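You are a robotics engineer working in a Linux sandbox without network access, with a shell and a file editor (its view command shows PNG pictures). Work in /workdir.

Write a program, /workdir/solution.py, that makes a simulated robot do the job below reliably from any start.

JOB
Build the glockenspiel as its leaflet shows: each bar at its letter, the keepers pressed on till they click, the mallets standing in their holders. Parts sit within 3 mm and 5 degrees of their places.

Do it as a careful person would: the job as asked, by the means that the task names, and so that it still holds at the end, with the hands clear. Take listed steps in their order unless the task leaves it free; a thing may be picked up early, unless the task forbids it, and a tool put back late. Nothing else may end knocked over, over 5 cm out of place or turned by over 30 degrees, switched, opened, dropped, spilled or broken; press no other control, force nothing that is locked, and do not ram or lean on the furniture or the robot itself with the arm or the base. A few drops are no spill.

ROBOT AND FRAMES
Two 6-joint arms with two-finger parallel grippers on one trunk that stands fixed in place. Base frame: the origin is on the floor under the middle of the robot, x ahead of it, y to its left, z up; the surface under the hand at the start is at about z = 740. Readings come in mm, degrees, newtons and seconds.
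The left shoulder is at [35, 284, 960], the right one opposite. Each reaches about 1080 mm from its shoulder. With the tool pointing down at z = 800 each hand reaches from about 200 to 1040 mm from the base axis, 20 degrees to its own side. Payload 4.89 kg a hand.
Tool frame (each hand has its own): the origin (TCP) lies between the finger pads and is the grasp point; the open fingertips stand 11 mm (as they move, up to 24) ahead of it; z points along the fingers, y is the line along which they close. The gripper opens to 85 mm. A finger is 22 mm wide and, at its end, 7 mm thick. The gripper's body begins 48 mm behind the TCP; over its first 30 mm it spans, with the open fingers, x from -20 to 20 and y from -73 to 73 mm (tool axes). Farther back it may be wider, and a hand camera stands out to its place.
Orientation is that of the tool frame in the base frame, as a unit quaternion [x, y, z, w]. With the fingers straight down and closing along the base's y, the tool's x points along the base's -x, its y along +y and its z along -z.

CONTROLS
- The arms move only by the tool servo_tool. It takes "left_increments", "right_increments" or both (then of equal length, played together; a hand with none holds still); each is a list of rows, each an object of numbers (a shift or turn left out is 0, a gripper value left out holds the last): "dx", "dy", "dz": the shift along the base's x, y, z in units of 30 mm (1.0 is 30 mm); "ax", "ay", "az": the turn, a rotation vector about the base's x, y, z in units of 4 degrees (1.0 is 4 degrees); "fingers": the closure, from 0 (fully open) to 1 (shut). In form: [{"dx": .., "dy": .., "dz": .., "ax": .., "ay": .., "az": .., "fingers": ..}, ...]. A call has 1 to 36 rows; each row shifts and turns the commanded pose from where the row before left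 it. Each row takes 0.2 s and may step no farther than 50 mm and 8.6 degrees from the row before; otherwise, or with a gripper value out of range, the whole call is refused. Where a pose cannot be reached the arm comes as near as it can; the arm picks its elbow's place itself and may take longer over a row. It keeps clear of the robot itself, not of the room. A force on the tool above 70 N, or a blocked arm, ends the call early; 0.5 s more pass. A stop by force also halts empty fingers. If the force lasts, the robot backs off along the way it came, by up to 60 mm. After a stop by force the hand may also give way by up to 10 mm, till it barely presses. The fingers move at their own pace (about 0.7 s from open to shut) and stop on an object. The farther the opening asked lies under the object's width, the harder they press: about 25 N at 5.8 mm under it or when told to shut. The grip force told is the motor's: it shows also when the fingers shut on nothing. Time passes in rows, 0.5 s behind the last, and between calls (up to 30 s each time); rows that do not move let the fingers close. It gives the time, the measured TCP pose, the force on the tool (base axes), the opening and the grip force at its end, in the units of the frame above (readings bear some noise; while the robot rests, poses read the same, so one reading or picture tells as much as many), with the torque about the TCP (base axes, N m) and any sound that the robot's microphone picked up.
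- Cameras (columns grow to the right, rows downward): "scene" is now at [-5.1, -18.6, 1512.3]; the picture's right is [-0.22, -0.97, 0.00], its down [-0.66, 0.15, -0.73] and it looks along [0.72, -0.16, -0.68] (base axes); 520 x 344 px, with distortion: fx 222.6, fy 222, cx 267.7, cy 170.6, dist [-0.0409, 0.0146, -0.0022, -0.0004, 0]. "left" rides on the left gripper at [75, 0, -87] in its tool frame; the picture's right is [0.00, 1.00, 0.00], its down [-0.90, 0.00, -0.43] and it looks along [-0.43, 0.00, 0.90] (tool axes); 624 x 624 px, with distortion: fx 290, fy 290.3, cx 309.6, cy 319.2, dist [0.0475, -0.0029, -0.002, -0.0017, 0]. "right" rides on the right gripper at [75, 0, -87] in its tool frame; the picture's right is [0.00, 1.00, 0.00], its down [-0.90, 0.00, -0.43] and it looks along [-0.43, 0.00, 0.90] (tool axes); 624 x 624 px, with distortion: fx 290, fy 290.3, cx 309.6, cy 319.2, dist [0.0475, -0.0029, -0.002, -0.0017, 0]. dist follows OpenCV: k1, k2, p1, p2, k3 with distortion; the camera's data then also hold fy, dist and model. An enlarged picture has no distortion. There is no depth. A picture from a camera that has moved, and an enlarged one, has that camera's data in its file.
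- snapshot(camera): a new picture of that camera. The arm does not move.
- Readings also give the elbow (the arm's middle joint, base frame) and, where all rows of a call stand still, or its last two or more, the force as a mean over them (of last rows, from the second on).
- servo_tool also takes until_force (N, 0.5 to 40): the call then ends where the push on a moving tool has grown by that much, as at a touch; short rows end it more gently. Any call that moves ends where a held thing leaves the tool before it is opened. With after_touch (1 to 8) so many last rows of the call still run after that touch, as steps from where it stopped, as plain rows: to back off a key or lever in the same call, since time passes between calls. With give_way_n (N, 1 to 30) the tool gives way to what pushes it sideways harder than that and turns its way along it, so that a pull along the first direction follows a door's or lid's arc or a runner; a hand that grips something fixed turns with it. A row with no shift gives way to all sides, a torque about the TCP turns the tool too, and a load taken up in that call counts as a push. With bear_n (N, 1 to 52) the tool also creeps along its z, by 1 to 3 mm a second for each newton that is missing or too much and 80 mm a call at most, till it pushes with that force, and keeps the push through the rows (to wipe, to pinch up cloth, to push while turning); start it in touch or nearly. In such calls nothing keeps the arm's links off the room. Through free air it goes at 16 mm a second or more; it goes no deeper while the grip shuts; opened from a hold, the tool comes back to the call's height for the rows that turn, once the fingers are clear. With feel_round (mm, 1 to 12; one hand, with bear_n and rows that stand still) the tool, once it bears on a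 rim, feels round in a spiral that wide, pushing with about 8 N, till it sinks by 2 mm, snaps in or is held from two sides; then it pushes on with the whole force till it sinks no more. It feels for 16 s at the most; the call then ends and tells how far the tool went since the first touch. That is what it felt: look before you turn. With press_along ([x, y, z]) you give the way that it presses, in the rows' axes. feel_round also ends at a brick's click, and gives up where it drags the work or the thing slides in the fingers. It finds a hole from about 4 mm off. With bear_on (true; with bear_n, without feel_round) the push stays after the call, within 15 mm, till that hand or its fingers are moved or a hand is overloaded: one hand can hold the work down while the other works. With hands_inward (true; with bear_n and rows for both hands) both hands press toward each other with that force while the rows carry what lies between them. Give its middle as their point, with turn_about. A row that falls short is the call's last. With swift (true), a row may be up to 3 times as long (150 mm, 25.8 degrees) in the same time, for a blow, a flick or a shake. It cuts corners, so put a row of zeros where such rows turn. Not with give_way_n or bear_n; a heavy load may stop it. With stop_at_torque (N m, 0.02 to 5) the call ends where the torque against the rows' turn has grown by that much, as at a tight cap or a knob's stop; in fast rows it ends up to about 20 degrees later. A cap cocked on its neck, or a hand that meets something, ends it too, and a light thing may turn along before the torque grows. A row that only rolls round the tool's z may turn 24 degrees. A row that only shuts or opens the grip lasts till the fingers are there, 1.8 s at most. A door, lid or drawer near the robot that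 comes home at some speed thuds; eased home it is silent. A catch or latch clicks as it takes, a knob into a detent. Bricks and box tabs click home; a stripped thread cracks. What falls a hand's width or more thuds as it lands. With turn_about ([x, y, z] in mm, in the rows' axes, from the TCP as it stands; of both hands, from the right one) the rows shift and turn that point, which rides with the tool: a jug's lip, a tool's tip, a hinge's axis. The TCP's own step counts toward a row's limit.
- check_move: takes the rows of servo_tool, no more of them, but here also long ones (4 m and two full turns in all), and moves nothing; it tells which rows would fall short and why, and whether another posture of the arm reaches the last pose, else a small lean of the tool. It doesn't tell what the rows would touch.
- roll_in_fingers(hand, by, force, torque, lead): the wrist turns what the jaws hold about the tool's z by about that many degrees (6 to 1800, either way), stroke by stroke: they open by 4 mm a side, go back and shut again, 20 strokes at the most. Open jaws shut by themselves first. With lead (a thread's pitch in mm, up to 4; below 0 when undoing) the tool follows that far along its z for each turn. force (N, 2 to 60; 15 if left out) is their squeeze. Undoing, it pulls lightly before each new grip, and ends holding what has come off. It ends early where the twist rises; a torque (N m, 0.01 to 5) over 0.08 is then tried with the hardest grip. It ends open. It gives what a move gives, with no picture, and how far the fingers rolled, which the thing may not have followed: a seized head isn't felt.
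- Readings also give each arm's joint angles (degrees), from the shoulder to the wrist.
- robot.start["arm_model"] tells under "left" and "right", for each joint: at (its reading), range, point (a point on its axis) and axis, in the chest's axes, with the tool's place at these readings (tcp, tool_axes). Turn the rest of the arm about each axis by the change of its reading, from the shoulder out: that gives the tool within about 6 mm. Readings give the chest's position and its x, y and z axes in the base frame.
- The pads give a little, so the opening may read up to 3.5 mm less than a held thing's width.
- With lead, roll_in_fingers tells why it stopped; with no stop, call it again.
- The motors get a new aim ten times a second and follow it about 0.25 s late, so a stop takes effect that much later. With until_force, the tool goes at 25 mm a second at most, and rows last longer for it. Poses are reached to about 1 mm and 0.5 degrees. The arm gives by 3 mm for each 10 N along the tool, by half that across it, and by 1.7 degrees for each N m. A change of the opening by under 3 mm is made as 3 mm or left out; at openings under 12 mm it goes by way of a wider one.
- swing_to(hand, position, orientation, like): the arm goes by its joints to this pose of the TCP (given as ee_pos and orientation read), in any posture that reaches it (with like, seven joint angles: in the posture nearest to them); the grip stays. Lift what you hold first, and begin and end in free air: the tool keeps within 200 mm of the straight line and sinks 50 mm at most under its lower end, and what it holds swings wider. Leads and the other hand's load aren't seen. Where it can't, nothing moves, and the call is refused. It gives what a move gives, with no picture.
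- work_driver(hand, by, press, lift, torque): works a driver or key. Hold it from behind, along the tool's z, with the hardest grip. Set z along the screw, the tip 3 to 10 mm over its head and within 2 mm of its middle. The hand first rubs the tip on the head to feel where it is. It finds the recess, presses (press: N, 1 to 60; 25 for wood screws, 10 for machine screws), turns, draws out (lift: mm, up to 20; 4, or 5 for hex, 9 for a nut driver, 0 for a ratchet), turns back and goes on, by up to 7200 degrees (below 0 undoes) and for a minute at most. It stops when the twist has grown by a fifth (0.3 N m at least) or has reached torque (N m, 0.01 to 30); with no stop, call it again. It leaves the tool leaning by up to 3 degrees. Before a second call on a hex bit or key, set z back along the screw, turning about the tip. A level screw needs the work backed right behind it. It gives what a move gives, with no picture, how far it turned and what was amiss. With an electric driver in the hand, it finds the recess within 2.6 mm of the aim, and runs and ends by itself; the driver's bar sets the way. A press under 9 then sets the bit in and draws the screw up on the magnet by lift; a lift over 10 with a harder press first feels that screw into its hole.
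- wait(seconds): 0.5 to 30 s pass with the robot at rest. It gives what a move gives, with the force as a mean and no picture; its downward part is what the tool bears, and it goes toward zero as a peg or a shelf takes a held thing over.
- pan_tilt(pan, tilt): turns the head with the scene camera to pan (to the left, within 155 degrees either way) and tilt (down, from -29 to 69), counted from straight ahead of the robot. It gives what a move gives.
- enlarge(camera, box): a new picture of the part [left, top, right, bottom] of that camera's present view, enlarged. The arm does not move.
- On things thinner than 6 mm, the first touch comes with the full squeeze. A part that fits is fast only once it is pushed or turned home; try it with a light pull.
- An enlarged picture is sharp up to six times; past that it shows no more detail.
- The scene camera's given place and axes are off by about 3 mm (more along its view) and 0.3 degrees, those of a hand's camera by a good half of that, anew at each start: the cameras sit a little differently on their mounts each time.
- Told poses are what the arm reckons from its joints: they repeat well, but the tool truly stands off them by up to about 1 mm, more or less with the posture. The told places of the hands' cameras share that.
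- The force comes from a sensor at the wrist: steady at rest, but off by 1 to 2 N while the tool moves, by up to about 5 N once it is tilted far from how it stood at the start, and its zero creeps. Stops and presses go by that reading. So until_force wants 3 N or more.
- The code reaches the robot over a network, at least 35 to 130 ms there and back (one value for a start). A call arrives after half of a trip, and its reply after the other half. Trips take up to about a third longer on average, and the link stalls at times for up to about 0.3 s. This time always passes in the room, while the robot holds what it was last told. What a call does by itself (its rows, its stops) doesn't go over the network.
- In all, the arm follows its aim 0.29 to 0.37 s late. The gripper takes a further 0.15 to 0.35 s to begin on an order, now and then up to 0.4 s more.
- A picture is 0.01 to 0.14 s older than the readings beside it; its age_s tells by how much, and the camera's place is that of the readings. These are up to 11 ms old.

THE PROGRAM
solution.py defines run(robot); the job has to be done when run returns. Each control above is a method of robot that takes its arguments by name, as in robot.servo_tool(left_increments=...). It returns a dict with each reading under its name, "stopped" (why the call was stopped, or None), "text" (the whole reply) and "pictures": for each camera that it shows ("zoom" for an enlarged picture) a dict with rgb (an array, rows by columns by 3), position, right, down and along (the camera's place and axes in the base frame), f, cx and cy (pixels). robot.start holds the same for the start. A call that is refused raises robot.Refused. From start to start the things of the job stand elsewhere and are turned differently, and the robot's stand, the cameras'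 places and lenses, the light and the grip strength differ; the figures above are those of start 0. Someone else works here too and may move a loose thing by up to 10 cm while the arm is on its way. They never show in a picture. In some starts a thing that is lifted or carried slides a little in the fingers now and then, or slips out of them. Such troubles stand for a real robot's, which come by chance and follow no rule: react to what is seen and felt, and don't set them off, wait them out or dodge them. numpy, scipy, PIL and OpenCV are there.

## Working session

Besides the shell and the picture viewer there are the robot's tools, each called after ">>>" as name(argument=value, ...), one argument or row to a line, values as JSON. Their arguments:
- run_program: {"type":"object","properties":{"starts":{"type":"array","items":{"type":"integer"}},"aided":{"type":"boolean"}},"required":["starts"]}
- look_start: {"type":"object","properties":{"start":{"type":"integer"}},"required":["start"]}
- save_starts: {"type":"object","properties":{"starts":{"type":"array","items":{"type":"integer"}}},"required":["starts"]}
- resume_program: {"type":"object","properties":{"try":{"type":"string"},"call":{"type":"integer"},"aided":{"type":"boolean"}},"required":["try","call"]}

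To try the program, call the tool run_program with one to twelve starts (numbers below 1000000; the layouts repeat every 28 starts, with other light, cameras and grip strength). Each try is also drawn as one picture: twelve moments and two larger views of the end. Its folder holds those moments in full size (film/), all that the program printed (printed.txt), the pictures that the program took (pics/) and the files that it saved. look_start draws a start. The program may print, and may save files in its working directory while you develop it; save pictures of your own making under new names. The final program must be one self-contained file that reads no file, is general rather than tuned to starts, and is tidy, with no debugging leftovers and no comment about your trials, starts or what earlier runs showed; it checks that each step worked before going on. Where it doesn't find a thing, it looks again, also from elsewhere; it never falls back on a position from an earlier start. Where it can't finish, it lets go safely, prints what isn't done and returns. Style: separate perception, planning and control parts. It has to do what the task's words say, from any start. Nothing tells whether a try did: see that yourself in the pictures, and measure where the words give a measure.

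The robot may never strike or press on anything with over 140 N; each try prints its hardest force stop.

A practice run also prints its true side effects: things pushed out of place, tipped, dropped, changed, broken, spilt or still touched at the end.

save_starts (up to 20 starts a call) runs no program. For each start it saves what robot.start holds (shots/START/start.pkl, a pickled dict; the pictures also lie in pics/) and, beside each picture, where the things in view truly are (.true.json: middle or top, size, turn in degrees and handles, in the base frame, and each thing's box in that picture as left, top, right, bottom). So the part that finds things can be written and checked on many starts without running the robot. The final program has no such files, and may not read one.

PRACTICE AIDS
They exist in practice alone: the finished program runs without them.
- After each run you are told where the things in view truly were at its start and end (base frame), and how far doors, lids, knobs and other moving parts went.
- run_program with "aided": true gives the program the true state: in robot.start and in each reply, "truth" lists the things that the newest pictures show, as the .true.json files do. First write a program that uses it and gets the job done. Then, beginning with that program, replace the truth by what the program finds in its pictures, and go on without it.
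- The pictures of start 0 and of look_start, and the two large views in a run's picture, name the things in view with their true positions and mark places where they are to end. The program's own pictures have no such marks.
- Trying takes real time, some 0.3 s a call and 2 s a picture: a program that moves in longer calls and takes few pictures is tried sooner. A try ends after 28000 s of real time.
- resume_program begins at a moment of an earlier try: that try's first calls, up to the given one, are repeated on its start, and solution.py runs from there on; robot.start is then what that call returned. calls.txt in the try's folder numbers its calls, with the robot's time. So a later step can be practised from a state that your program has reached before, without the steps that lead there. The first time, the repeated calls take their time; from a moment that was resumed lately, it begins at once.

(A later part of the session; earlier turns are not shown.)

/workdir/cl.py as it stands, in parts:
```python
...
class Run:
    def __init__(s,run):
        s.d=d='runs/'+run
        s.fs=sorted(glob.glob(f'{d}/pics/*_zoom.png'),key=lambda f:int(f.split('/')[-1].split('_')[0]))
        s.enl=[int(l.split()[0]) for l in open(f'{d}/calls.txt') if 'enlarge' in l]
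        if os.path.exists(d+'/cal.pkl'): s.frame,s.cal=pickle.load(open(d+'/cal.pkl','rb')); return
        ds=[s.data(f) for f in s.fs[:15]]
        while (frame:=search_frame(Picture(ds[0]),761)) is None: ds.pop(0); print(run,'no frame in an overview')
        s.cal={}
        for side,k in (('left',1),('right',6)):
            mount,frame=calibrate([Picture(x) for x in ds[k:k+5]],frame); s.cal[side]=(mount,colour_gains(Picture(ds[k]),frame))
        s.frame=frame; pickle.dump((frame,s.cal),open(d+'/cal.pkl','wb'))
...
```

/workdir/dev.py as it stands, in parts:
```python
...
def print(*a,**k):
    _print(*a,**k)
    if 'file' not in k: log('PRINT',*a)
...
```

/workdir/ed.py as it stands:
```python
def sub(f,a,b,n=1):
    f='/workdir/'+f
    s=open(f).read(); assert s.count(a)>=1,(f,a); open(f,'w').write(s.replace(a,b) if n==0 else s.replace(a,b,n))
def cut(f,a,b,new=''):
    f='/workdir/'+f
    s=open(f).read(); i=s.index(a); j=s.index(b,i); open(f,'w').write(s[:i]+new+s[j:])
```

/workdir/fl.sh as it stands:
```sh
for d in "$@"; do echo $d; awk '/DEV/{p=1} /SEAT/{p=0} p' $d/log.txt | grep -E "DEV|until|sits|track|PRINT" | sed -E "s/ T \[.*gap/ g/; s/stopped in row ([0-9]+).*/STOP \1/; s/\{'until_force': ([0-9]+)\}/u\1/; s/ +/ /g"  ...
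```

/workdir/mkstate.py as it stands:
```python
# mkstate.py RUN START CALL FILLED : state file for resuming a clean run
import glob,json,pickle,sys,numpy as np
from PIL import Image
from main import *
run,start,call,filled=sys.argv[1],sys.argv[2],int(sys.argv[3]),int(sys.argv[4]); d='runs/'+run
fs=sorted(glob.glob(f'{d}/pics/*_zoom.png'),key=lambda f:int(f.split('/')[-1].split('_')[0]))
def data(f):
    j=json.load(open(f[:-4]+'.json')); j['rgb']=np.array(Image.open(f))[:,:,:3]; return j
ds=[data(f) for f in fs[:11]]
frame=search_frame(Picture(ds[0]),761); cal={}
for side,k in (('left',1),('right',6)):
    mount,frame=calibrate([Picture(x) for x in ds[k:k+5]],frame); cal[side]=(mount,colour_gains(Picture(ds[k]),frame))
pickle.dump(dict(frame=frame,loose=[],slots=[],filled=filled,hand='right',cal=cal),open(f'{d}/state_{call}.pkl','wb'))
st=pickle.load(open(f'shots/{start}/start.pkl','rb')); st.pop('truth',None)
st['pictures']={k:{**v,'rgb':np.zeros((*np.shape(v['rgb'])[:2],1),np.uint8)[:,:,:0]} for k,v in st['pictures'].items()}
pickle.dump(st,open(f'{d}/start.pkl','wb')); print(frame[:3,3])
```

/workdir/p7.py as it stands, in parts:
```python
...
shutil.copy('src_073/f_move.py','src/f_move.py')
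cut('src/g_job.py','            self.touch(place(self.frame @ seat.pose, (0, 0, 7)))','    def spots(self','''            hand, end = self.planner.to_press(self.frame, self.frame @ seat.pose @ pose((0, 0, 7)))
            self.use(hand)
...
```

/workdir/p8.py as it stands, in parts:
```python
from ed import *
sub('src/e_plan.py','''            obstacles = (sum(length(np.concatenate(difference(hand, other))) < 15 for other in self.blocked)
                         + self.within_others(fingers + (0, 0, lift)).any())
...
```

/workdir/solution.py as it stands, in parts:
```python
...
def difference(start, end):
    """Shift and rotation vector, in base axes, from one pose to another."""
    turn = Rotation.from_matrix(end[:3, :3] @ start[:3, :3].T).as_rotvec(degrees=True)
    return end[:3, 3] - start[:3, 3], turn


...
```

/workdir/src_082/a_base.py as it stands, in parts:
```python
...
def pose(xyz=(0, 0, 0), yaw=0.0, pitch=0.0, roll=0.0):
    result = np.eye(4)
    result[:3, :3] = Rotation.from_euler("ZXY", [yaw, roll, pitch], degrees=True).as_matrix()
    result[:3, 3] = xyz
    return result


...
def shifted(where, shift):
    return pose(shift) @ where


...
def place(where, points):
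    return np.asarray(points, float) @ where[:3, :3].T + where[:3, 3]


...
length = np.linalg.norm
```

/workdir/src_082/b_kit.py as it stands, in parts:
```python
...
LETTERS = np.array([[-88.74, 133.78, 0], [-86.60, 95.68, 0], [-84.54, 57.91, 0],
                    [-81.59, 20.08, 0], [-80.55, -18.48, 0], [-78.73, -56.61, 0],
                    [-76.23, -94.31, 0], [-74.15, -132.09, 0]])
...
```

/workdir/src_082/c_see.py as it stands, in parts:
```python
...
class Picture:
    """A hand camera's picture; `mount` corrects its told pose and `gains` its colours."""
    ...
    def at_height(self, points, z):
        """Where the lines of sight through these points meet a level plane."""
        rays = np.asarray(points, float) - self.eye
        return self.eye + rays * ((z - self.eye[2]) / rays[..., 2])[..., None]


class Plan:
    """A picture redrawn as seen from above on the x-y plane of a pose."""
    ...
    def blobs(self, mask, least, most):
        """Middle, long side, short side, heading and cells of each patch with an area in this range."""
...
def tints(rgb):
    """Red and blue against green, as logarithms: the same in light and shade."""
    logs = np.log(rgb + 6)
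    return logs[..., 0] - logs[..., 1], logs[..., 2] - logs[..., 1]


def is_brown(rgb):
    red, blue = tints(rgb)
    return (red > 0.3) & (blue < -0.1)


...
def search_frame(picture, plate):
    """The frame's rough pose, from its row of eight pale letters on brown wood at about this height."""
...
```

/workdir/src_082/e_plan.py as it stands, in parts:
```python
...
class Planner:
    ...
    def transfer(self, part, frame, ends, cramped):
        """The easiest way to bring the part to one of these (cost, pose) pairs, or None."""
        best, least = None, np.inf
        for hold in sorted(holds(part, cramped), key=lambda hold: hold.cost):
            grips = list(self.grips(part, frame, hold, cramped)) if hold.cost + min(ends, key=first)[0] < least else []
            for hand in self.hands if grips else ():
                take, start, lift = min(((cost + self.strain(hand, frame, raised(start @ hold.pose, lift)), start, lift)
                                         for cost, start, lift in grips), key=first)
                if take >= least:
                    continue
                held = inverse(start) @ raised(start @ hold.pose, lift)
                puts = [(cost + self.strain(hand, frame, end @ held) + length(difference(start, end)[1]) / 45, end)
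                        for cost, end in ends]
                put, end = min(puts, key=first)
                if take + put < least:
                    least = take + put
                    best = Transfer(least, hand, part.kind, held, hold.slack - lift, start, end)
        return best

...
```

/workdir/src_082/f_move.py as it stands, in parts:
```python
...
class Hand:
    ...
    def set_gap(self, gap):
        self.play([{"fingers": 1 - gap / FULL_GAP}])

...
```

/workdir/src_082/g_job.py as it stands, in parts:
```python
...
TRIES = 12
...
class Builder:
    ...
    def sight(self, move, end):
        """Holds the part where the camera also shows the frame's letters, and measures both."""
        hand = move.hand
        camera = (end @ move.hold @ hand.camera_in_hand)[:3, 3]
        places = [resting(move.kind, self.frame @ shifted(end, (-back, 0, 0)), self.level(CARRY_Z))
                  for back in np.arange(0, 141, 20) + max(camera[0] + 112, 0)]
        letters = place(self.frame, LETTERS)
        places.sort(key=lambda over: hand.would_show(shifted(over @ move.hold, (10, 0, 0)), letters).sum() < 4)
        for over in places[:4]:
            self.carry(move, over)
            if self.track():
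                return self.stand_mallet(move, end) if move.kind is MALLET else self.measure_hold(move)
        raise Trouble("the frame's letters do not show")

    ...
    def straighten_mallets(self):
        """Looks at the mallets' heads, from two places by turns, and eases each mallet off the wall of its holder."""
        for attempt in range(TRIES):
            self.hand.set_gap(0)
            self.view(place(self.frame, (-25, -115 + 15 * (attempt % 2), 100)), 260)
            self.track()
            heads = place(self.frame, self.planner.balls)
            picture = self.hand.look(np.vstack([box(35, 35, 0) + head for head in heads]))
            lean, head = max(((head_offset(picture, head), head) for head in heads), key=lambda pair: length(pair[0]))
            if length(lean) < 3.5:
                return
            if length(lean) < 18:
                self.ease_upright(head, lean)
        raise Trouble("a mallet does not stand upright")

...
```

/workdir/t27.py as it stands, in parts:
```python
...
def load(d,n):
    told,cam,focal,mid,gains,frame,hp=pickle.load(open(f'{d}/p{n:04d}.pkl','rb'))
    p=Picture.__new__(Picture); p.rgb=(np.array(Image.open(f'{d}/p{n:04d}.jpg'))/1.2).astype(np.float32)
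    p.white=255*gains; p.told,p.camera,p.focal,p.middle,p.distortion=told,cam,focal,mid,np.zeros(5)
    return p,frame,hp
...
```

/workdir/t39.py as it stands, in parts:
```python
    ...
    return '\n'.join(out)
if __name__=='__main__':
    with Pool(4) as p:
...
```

```bash
cd /workdir && cat mp.py && grep -n "def track_frame" -A22 src/c_see.py src/d_find.py | cut -d- -f3- && grep -n "def read_letters" -A26 src/c_see.py src/d_find.py | cut -d- -f3- ; awk '$2>850 && $2<990 && /enlarge/ {printf "%s(%s) ",$1,$2}' runs/082_start143/calls.txt
```

```text
from tools import *
import sys
ims=[]
for a in sys.argv[1:]:
    if '_start' in a: run=a; continue
    fs=sorted(glob.glob(f'runs/{run}/pics/*_zoom.png'),key=lambda f:int(f.split('/')[-1].split('_')[0]))
    enl=[int(l.split()[0]) for l in open(f'runs/{run}/calls.txt') if 'enlarge' in l]
    i=int(a); i=i if i<0 else enl.index(i)
    im=np.array(Image.open(fs[i]))[:,:,:3].copy(); im=np.clip(im*1.4,0,255).astype(np.uint8)
    cv2.putText(im,str(enl[i]),(5,25),0,0.9,(255,255,0),2)
    ims.append(cv2.resize(im,(624,624)))
montage(ims,3 if len(ims) in (3,5,6) else min(4,len(ims)),'v/a.png',0.7 if len(ims) in (4,7,8) else 0.9)
src/c_see.py:150:def track_frame(picture, frame):
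    """The frame's pose as this picture shows it, or None if too few letters show."""
    letters = read_letters(picture, frame)
    if len(letters) < 3:
        return None
    numbers, seen = map(np.array, zip(*letters))
    spread = np.array([3, 3, 0.7, 0.1, 0.01, 1.0])

    def misses(change):
        points = place(nudged(frame, change), LETTERS[numbers])
        return np.r_[sight_misses(picture.camera, picture.camera, seen, points).ravel() / 0.15, change / spread]

    fit = least_squares(misses, np.zeros(6), loss="soft_l1", x_scale=spread)
    if np.median(length(fit.fun[:-6].reshape(-1, 3), axis=1)) > 4:
        return None
    tracked = nudged(frame, fit.x)
    return pose(tracked[:3, 3], angles(tracked)[0])


def calibrate(pictures, frame):
    """The camera's mounting error and the frame's pose, from the letters in several views."""
    views = [(picture, *map(np.array, zip(*letters))) for picture in pictures
             if len(letters := read_letters(picture, frame)) >= 3]
src/c_see.py:118:def read_letters(picture, frame):
    """The middles of the letters that show whole near their places: (number, point) pairs."""
    found = []
    for number, letter in enumerate(LETTERS):
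        middle = place(frame, letter)
        for reach in (12.0, 7.5, 7.5):
            plan = Plan(picture, shifted(frame, middle - frame[:3, 3]), reach, reach, 0.3)
            if plan.seen.mean() < 0.7:
                break
            green = plan.rgb[..., 1]
            background, ink = np.percentile(green[plan.seen], (35, 97))
            if ink < 1.3 * background + 8:
                break
            weight = np.clip((green - background) / (ink - background) - 0.25, 0, 0.6)
            middle = plan.point(ndimage.center_of_mass(weight))
        else:
            rim = np.ones(green.shape, bool)
            rim[3:-3, 3:-3] = False
            wood = (tints(plan.rgb[rim])[0] > 0.2) & ~is_felt(plan.rgb[rim])
            clean = wood.mean() > 0.72 and (weight[rim] > 0.3).mean() < 0.02
            if clean and plan.seen.all() and 18 < (weight > 0.25).sum() * plan.cell ** 2 < 85:
                found.append((number, middle))
    return found


def sight_misses(camera, told, seen, points):
    """By how many mm the lines of sight from `told` through `seen` miss these points, were the camera at `camera`."""
452(861.3) 453(861.4) 462(877.6) 464(881.8) 470(893.3) 472(894.6) 474(895.9) 476(897.1) 478(901.0) 484(910.0) 486(911.8) 488(913.8) 495(925.1) 496(925.2) 504(943.2) 506(946.2) 508(953.0) 517(973.2) 518(973.3) 522(980.7) 523(980.8) 
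```

```bash
cd /workdir && python3 mp.py 082_start143 470 472 474 476 495 453
```

```text
(no output)
```

View /workdir/v/a.png

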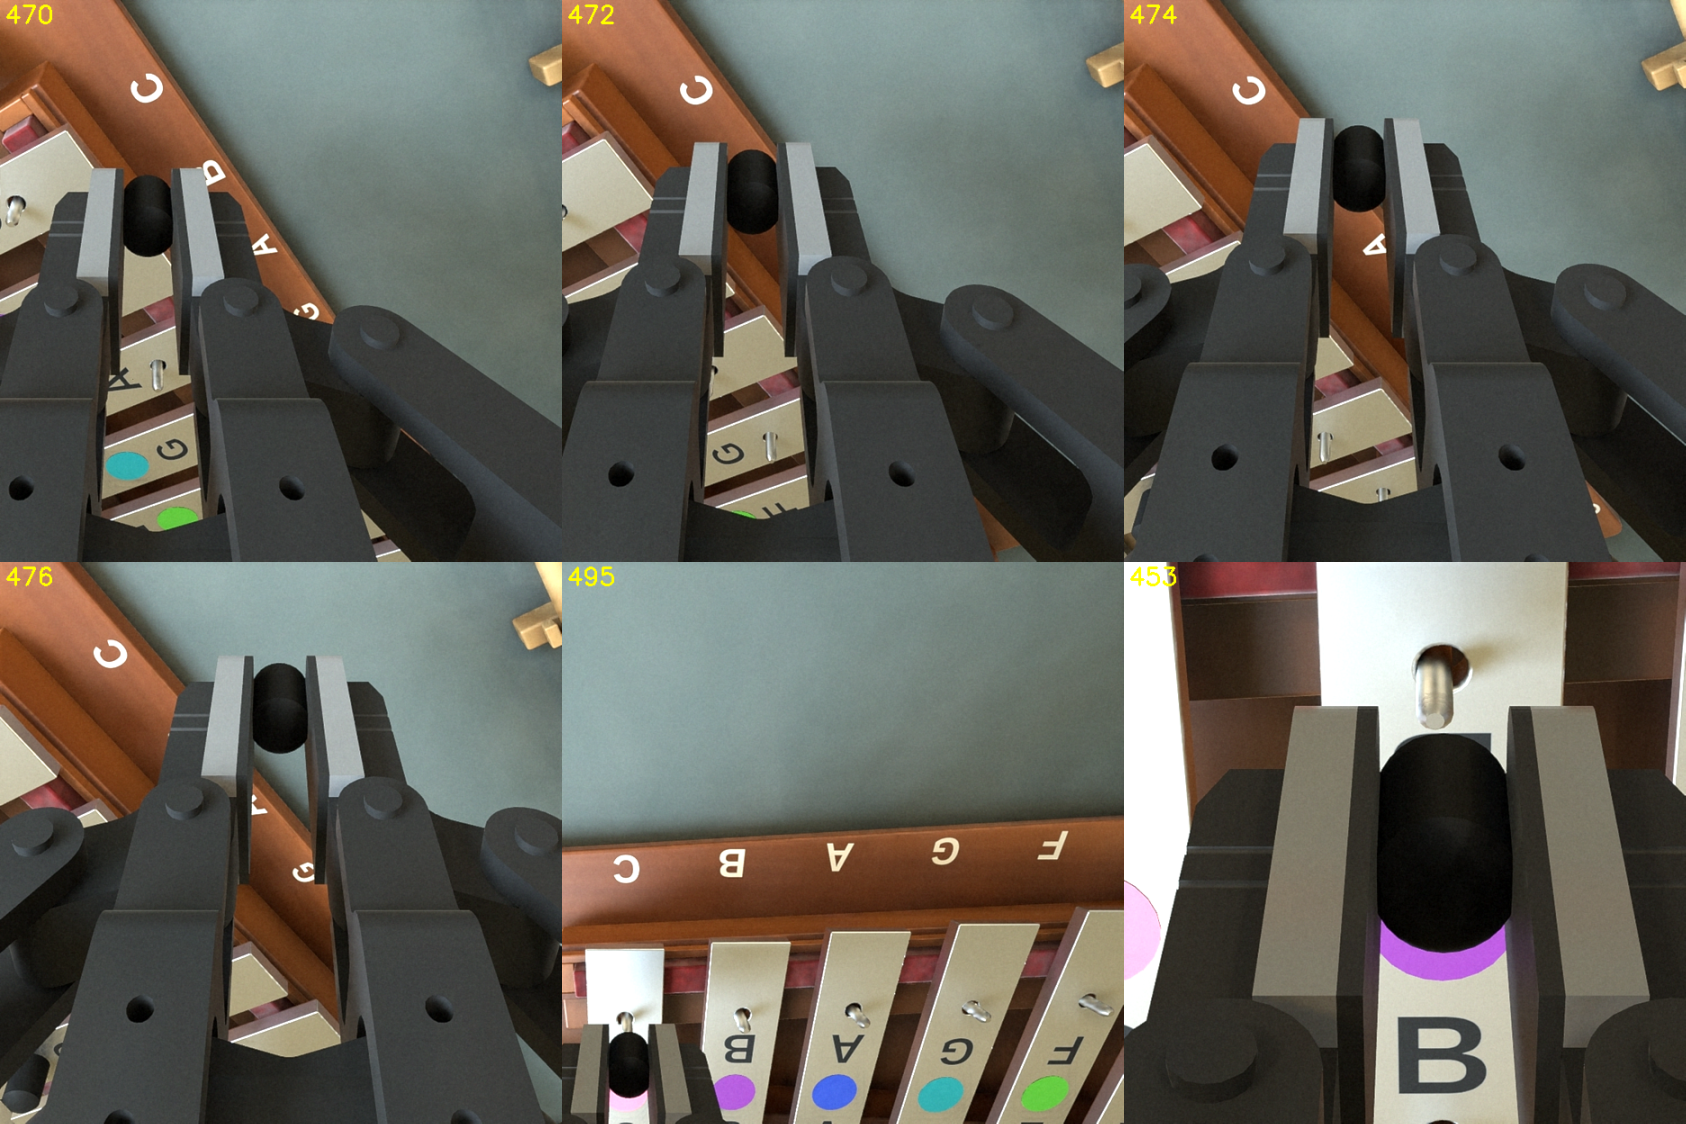

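```bash
cd /workdir && python3 - <<'EOF'
from ed import *
sub('src/g_job.py','''        for over in places[:4]:
''','''        for over in (*places[:3], shifted(places[0], -end[1, 3] * self.frame[:3, 1]), places[3]):
''')
sub('src/g_job.py','''        for attempt in range(TRIES):
            self.hand.set_gap(0)''','''        for attempt, limit in enumerate(np.linspace(2.4, 4, TRIES)):
            self.hand.set_gap(0)''')
sub('src/g_job.py','if length(lean) < 3.5:','if length(lean) < limit:')
EOF
sed -n '453,464p' runs/082_start143/calls.txt | tr '\n' ';'; python3 mkstate.py 082_start143 143 459 17; cat > e14.py <<'EOF'
NSEATS=3
EOF
python3 mk.py e14.py 082_start143 459
```

```text
453 861.4 s enlarge;454 863.0 s servo_tool;455 864.2 s servo_tool;456 865.4 s servo_tool;457 868.9 s servo_tool;458 870.6 s servo_tool;459 872.8 s servo_tool;460 874.0 s servo_tool;461 877.6 s servo_tool;462 877.6 s enlarge;463 881.7 s servo_tool;464 881.8 s enlarge;Traceback (most recent call last):
  File "/workdir/mkstate.py", line 12, in <module>
    mount,frame=calibrate([Picture(x) for x in ds[k:k+5]],frame); cal[side]=(mount,colour_gains(Picture(ds[k]),frame))
                ~~~~~~~~~^^^^^^^^^^^^^^^^^^^^^^^^^^^^^^^^^^^^^^^
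  File "/workdir/main.py", line 419, in calibrate
    if len(letters := read_letters(picture, frame)) >= 3]
                      ~~~~~~~~~~~~^^^^^^^^^^^^^^^^
  File "/workdir/main.py", line 369, in read_letters
    middle = place(frame, letter)
  File "/workdir/main.py", line 70, in place
    return np.asarray(points, float) @ where[:3, :3].T + where[:3, 3]
                                       ~~~~~^^^^^^^^
TypeError: 'NoneType' object is not subscriptable
Traceback (most recent call last):
  File "/workdir/mk.py", line 9, in <module>
    sc=max(k for k in [int(f.split('_')[-1][:-4]) for f in glob.glob(f'{d}/state_*.pkl')] if k<=call)
ValueError: max() iterable argument is empty
```

```bash
cd /workdir && python3 - <<'EOF'
from ed import *
sub('mkstate.py','''ds=[data(f) for f in fs[:11]]
frame=search_frame(Picture(ds[0]),761); cal={}''','''ds=[data(f) for f in fs[:15]]
while (frame:=search_frame(Picture(ds[0]),761)) is None: ds.pop(0)
cal={}''')
EOF
python3 mkstate.py 082_start143 143 460 17; python3 mk.py e14.py 082_start143 460; grep enlarge runs/082_start143/calls.txt | head -4; python3 mp.py 082_start143 $(grep enlarge runs/082_start143/calls.txt | head -2 | cut -d' ' -f1); sed -n '/^def search_frame/,/^def read_letters/p' src/c_see.py
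```

```text
[ 889.90020945 -194.21237128  760.8550991 ]
[874.0]
4 7.4 s enlarge
6 10.0 s enlarge
9 19.7 s enlarge
11 24.7 s enlarge
def search_frame(picture, plate):
    """The frame's rough pose, from its row of eight pale letters on brown wood at about this height."""
    centre = picture.at_height(place(picture.camera, [0, 0, 100]), plate)
    plan = Plan(picture, pose(centre), 350, 400, 1.0)
    green = cv2.GaussianBlur(plan.rgb[..., 1], (0, 0), 1.0)
    background = cv2.morphologyEx(green, cv2.MORPH_OPEN, np.ones((15, 15)))
    brown = cv2.blur(is_brown(plan.rgb).astype(np.float32), (19, 19))
    for contrast in (1.7, 1.45, 2.1):
        pale = (green > contrast * background + 8) & (brown > 0.45)
        marks = np.array([b[0] for b in plan.blobs(pale, 15, 170) if b[1] < 19 and b[2] > 4]).reshape(-1, 3)
        line = LETTERS[0] - LETTERS[-1]
        for first, last in itertools.permutations(marks, 2):
            span = first - last
            if abs(length(span) - length(line)) > 15:
                continue
            expected = last + np.outer(np.linspace(0, 1, 8), span)
            if (length(expected[:, None] - marks, axis=2).min(1) < 4).sum() < 8:
                continue
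            frame = pose(yaw=bearing(span) - bearing(line))
            frame = shifted(frame, (first + last) / 2 - place(frame, LETTERS[[0, -1]].mean(0)))
            sides = [is_brown(Plan(picture, frame @ pose((x, 0, 0)), 6, 120, 3).rgb).mean() for x in (-55, -110)]
            if sides[0] > sides[1] + 0.2:
                return frame
    return None


def read_letters(picture, frame):
```

View /workdir/v/a.png

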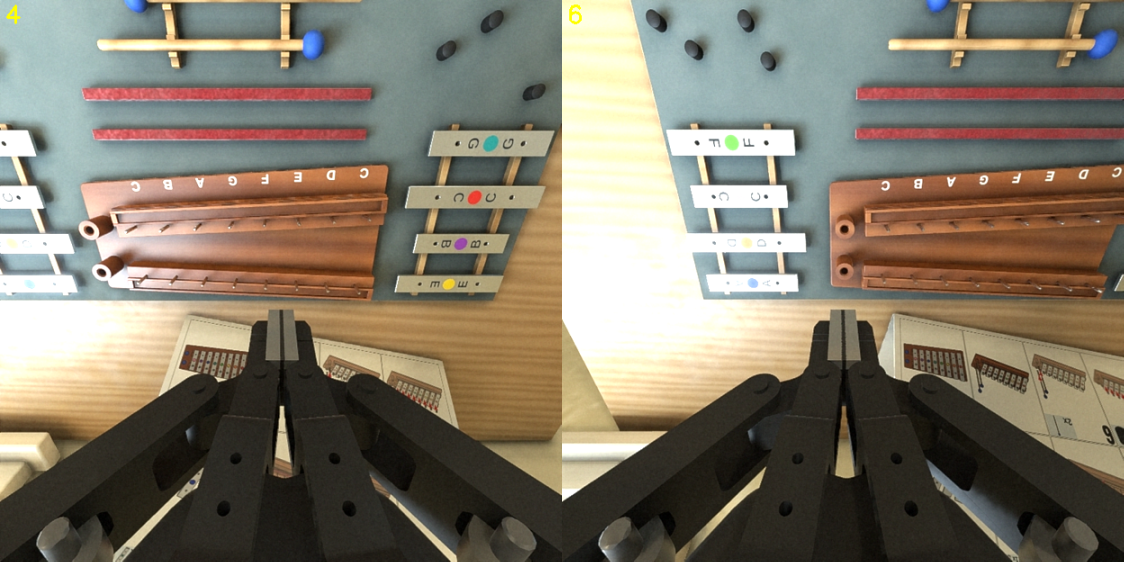

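```bash
cd /workdir && grep -n "def is_brown" -A5 src/c_see.py && cat > t40.py <<'EOF'
from cl import *
r=Run('082_start143')
picture=Picture(r.data(r.fs[0])); plate=761
centre = picture.at_height(place(picture.camera, [0, 0, 100]), plate)
plan = Plan(picture, pose(centre), 350, 400, 1.0)
green = cv2.GaussianBlur(plan.rgb[..., 1], (0, 0), 1.0)
background = cv2.morphologyEx(green, cv2.MORPH_OPEN, np.ones((15, 15)))
brown = cv2.blur(is_brown(plan.rgb).astype(np.float32), (19, 19))
L=place(r.frame,LETTERS)
for contrast in (1.7,1.45,2.1):
    pale = (green > contrast * background + 8) & (brown > 0.45)
    marks = np.array([b[0] for b in plan.blobs(pale, 15, 170) if b[1] < 19 and b[2] > 4]).reshape(-1, 3)
    print(contrast,len(marks),length(L[:,None]-marks,axis=2).min(1))
for l in L:
    p=Plan(picture,pose(l),9,9,1.0); red,blue=tints(p.rgb); print(is_brown(p.rgb).mean().round(2),np.median(red).round(2),np.median(blue).round(2),np.percentile(p.rgb[...,1],(35,97)))
print([is_brown(Plan(picture, r.frame @ pose((x, 0, 0)), 6, 120, 3).rgb).mean() for x in (-55, -110)])
EOF
python3 t40.py; ls -d runs/0{49,61,73,82}_* | wc -l
```

```text
82:def is_brown(rgb):
83-    red, blue = tints(rgb)
84-    return (red > 0.3) & (blue < -0.1)
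85-
86-
87-def is_felt(rgb):
1.7 8 [ 2.57  1.84  2.23  1.91  3.17 41.25 79.02 76.47]
1.45 12 [ 2.32  1.99  1.63  2.    1.78 39.93 77.71 76.3 ]
2.1 5 [  3.08   2.13   2.61   2.53  40.97  79.15 109.84  76.65]
0.76 0.42 -0.42 [ 80.51 235.6 ]
0.7 0.4 -0.39 [ 83.84 238.37]
0.71 0.39 -0.34 [ 85.83 243.76]
0.77 0.39 -0.29 [ 81.14 237.78]
0.61 0.32 -0.18 [ 91.81 242.35]
0.24 0.28 -0.14 [101.15 244.74]
0.05 0.23 -0.08 [113.2 250.7]
0.0 0.19 -0.07 [124.82 251.28]
[np.float64(0.9061728395061729), np.float64(0.0)]
48
```

```bash
cd /workdir && cp main.py main_old.py && python3 - <<'EOF'
from ed import *
sub('src/c_see.py','''    brown = cv2.blur(is_brown(plan.rgb).astype(np.float32), (19, 19))
    for contrast in (1.7, 1.45, 2.1):
        pale = (green > contrast * background + 8) & (brown > 0.45)
''','''    woods = [cv2.blur(mask.astype(np.float32), (19, 19)) > 0.45
             for mask in (is_brown(plan.rgb), tints(plan.rgb)[0] > 0.05)]
    for wood, contrast in itertools.product(woods, (1.7, 1.45, 2.1)):
        pale = (green > contrast * background + 8) & wood
''')
EOF
python3 mk.py && cat > t41.py <<'EOF'
import glob,json,time,numpy as np,main,main_old
from PIL import Image
from multiprocessing import Pool
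src=open('main.py').read().replace("for mask in (is_brown(plan.rgb), tints(plan.rgb)[0] > 0.05)]","for mask in (tints(plan.rgb)[0] > 0.05,)]")
G={'__name__':'main'}; exec(src,G)
def one(d):
    f=sorted(glob.glob(f'{d}/pics/*_zoom.png'),key=lambda f:int(f.split('/')[-1].split('_')[0]))[0]
    j=json.load(open(f[:-4]+'.json')); j['rgb']=np.array(Image.open(f))[:,:,:3]
    a=main_old.search_frame(main_old.Picture(j),761); t=time.time(); b=G['search_frame'](G['Picture'](j),761); t=time.time()-t
    return d[5:], a is not None, b is not None, None if a is None or b is None else round(float(np.abs(a-b).max()),1), round(t,1)
if __name__=='__main__':
    ds=sorted(sum((glob.glob(f'runs/{k}_*') for k in ('049','061','073','082')),[]))
    with Pool(4) as p: R=p.map(one,ds)
    print(sum(r[1] for r in R),sum(r[2] for r in R),len(R),max(r[3] or 0 for r in R),max(r[4] for r in R))
    print([r for r in R if not(r[1] and r[2])])
EOF
timeout 570 python3 t41.py
```

```text
46 48 48 1.1 0.9
[('073_start135', False, True, None, 0.2), ('082_start143', False, True, None, 0.9)]
```

```bash
cd /workdir && python3 - <<'EOF'
from ed import *
cut('src/c_see.py','    woods = [cv2.blur(','        marks = np.array(','''    wood = cv2.blur((tints(plan.rgb)[0] > 0.05).astype(np.float32), (19, 19)) > 0.45
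    for contrast in (1.7, 1.45, 2.1):
        pale = (green > contrast * background + 8) & wood
''')
EOF
rm main_old.py; python3 mk.py e14.py 082_start143 460
```

```text
[874.0]
```

>>> resume_program(
  try="082_start143",
  call=460,
  aided=true,
)

```text
start 143: the program ran to its end; ended at 1107 s after 139 calls; force stops 0; side effects: none; picture: runs/084_start143/film.png
truly, at the start (base frame, mm): felt strip middle [763.0, -214.0, 753.0], turned -90.0 degrees; mallet middle [652.0, -193.0, 761.0], turned 0.0 degrees; felt strip middle [726.0, -214.0, 753.0], turned -90.0 degrees; mallet middle [687.0, -225.0, 761.0], turned -180.0 degrees; low c note bar middle [829.0, 73.0, 758.0], turned 0.0 degrees; d note bar middle [886.0, -501.0, 758.0], turned 0.0 degrees; e note bar middle [943.0, 73.0, 758.0], turned 0.0 degrees; f note bar middle [772.0, -501.0, 758.0], turned 0.0 degrees; g note bar middle [772.0, 73.0, 758.0], turned 0.0 degrees; a note bar middle [943.0, -501.0, 758.0], turned 0.0 degrees; b note bar middle [886.0, 73.0, 758.0], turned 0.0 degrees; high c note bar middle [829.0, -501.0, 758.0], turned 0.0 degrees; rubber keeper middle [690.0, 6.0, 755.0], turned 51.0 degrees; rubber keeper middle [699.0, -454.0, 755.0], turned -145.0 degrees; rubber keeper middle [668.0, 44.0, 755.0], turned -90.0 degrees; rubber keeper middle [668.0, -472.0, 755.0], turned -90.0 degrees
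truly, at the end (base frame, mm): felt strip middle [842.0, -196.0, 785.0], turned -87.0 degrees; mallet middle [912.0, -376.0, 869.0], turned 17.0 degrees; felt strip middle [940.0, -196.0, 785.0], turned -93.0 degrees; mallet middle [861.0, -376.0, 869.0], turned 162.0 degrees; low c note bar middle [891.0, -61.0, 792.0], turned 90.0 degrees; d note bar middle [892.0, -99.0, 792.0], turned 90.0 degrees; e note bar middle [891.0, -137.0, 792.0], turned 90.0 degrees; f note bar middle [891.0, -175.0, 792.0], turned 90.0 degrees; g note bar middle [891.0, -213.0, 792.0], turned 90.0 degrees; a note bar middle [890.0, -252.0, 792.0], turned 90.0 degrees; b note bar middle [890.0, -289.0, 792.0], turned -90.0 degrees; high c note bar middle [890.0, -328.0, 792.0], turned -90.0 degrees; rubber keeper middle [933.0, -100.0, 802.0], turned 52.0 degrees; rubber keeper middle [930.0, -138.0, 802.0], turned -91.0 degrees; rubber keeper middle [936.0, -62.0, 802.0], turned -7.0 degrees; rubber keeper middle [929.0, -176.0, 802.0], turned -89.0 degrees
The glockenspiel is built.
```

```bash
cd /workdir && sed -E "s/ T \[.*gap/ g/; s/stopped in row ([0-9]+).*/STOP \1/; s/\{'until_force': ([0-9]+)\}/u\1/; s/ +/ /g" runs/084_start143/log.txt | grep -E "SEAT|take (l|r)|track|head|ease|PRINT|bear" | cut -c1-130 | head -50
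```

```text
[462] SEAT keeper of high C t 875.1
[469] take right cost 2 [-222.39 -362.68 -10.48 59.41 0. 0. ] -> [ 31.23 -133. 36.7 60. 0. 0. ]
[478] track False [ 889.9 -194.21 760.86 -0.01]
[480] track False [ 889.9 -194.21 760.86 -0.01]
[482] track False [ 889.9 -194.21 760.86 -0.01]
[484] track True [ 889.43 -193.9 760.85 -0.25]
[490] r 5 {'bear_n': 22} [ 32.87 -132.94 36.05 60.92 -0.28 -0.43] F [-5.8 -1.3 19.1] g 12.7 27.7 heard: snap
[492] SEAT far mallet t 918.0
[496] take right cost 23 [-237.69 -20.15 -3.37 -89.6 40.98 -0. ] -> [ 25.06 -180.7 129.43 -0. -50. 0. ]
[508] track True [ 889.74 -194.2 761.08 -0.28]
[513] track True [ 889.67 -194.18 760.94 -0.28]
[522] track True [ 889.46 -194.08 760.96 -0.22]
[523] head [6.18 1.7 0. ]
[523] SEAT near mallet t 978.2
[531] take right cost 23 [-202.99 -10.01 -3.51 90.13 40.81 -0. ] -> [ -26.94 -180.7 129.43 -0. -50. 0. ]
[543] track True [ 889.43 -194.12 760.92 -0.32]
[548] track True [ 889.52 -194.15 760.92 -0.26]
[558] track True [ 889.58 -194.22 760.91 -0.21]
[559] head [ 6.23 -0.62 0. ]
[562] track True [ 889.58 -193.82 760.76 -0.19]
[563] head [6.26 1.43 0. ]
[563] head [ 6.19 -0.91 0. ]
[563] ease [ 22. -180.7 207. ] [6.26 1.43 0. ]
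[575] track True [ 889.89 -194.45 761.02 -0.22]
[576] head [1.73 0.37 0. ]
[576] head [ 6.39 -0.78 0. ]
[576] ease [ -30. -180.7 207. ] [ 6.39 -0.78 0. ]
[584] track True [ 889.46 -194.06 760.84 -0.21]
[585] head [ 0.14 -0.78 0. ]
[585] head [0.7 5.41 0. ]
[585] ease [ -30. -180.7 207. ] [0.7 5.41 0. ]
[595] track True [ 889.71 -194.24 760.95 -0.22]
[596] head [ 0.31 -0.55 0. ]
[596] head [2.83 0.01 0. ]
[596] PRINT The glockenspiel is built.
```

```bash
cd /workdir && python3 - <<'EOF'
from ed import *
sub('src/e_plan.py','length(difference(start, end)[1]) / 45','length(difference(start, end)[1]) / 60')
sub('src/g_job.py','''        """Looks at the mallets' heads, from two places by turns, and eases each mallet off the wall of its holder."""''','''        """Looks at the mallets' heads from two places by turns and eases each off its holder's wall, at first strictly."""''')
EOF
sed -i 's/"""Looks at the mallets. heads from two places by turns and eases each off its holder.s wall, at first strictly."""/"""Looks at the mallets'"'"' heads, from two places by turns, and eases each mallet off the wall of its holder."""/' src/g_job.py; python3 mk.py && python3 lint.py && grep -n "def straighten_mallets" -A3 solution.py && rm -rf src_085 && cp -r src src_085
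```

```text
1701 lines
1652:    def straighten_mallets(self):
1653-        """Looks at the mallets' heads, from two places by turns, and eases each mallet off the wall of its holder."""
1654-        for attempt, limit in enumerate(np.linspace(2.4, 4, TRIES)):
1655-            self.hand.set_gap(0)
```

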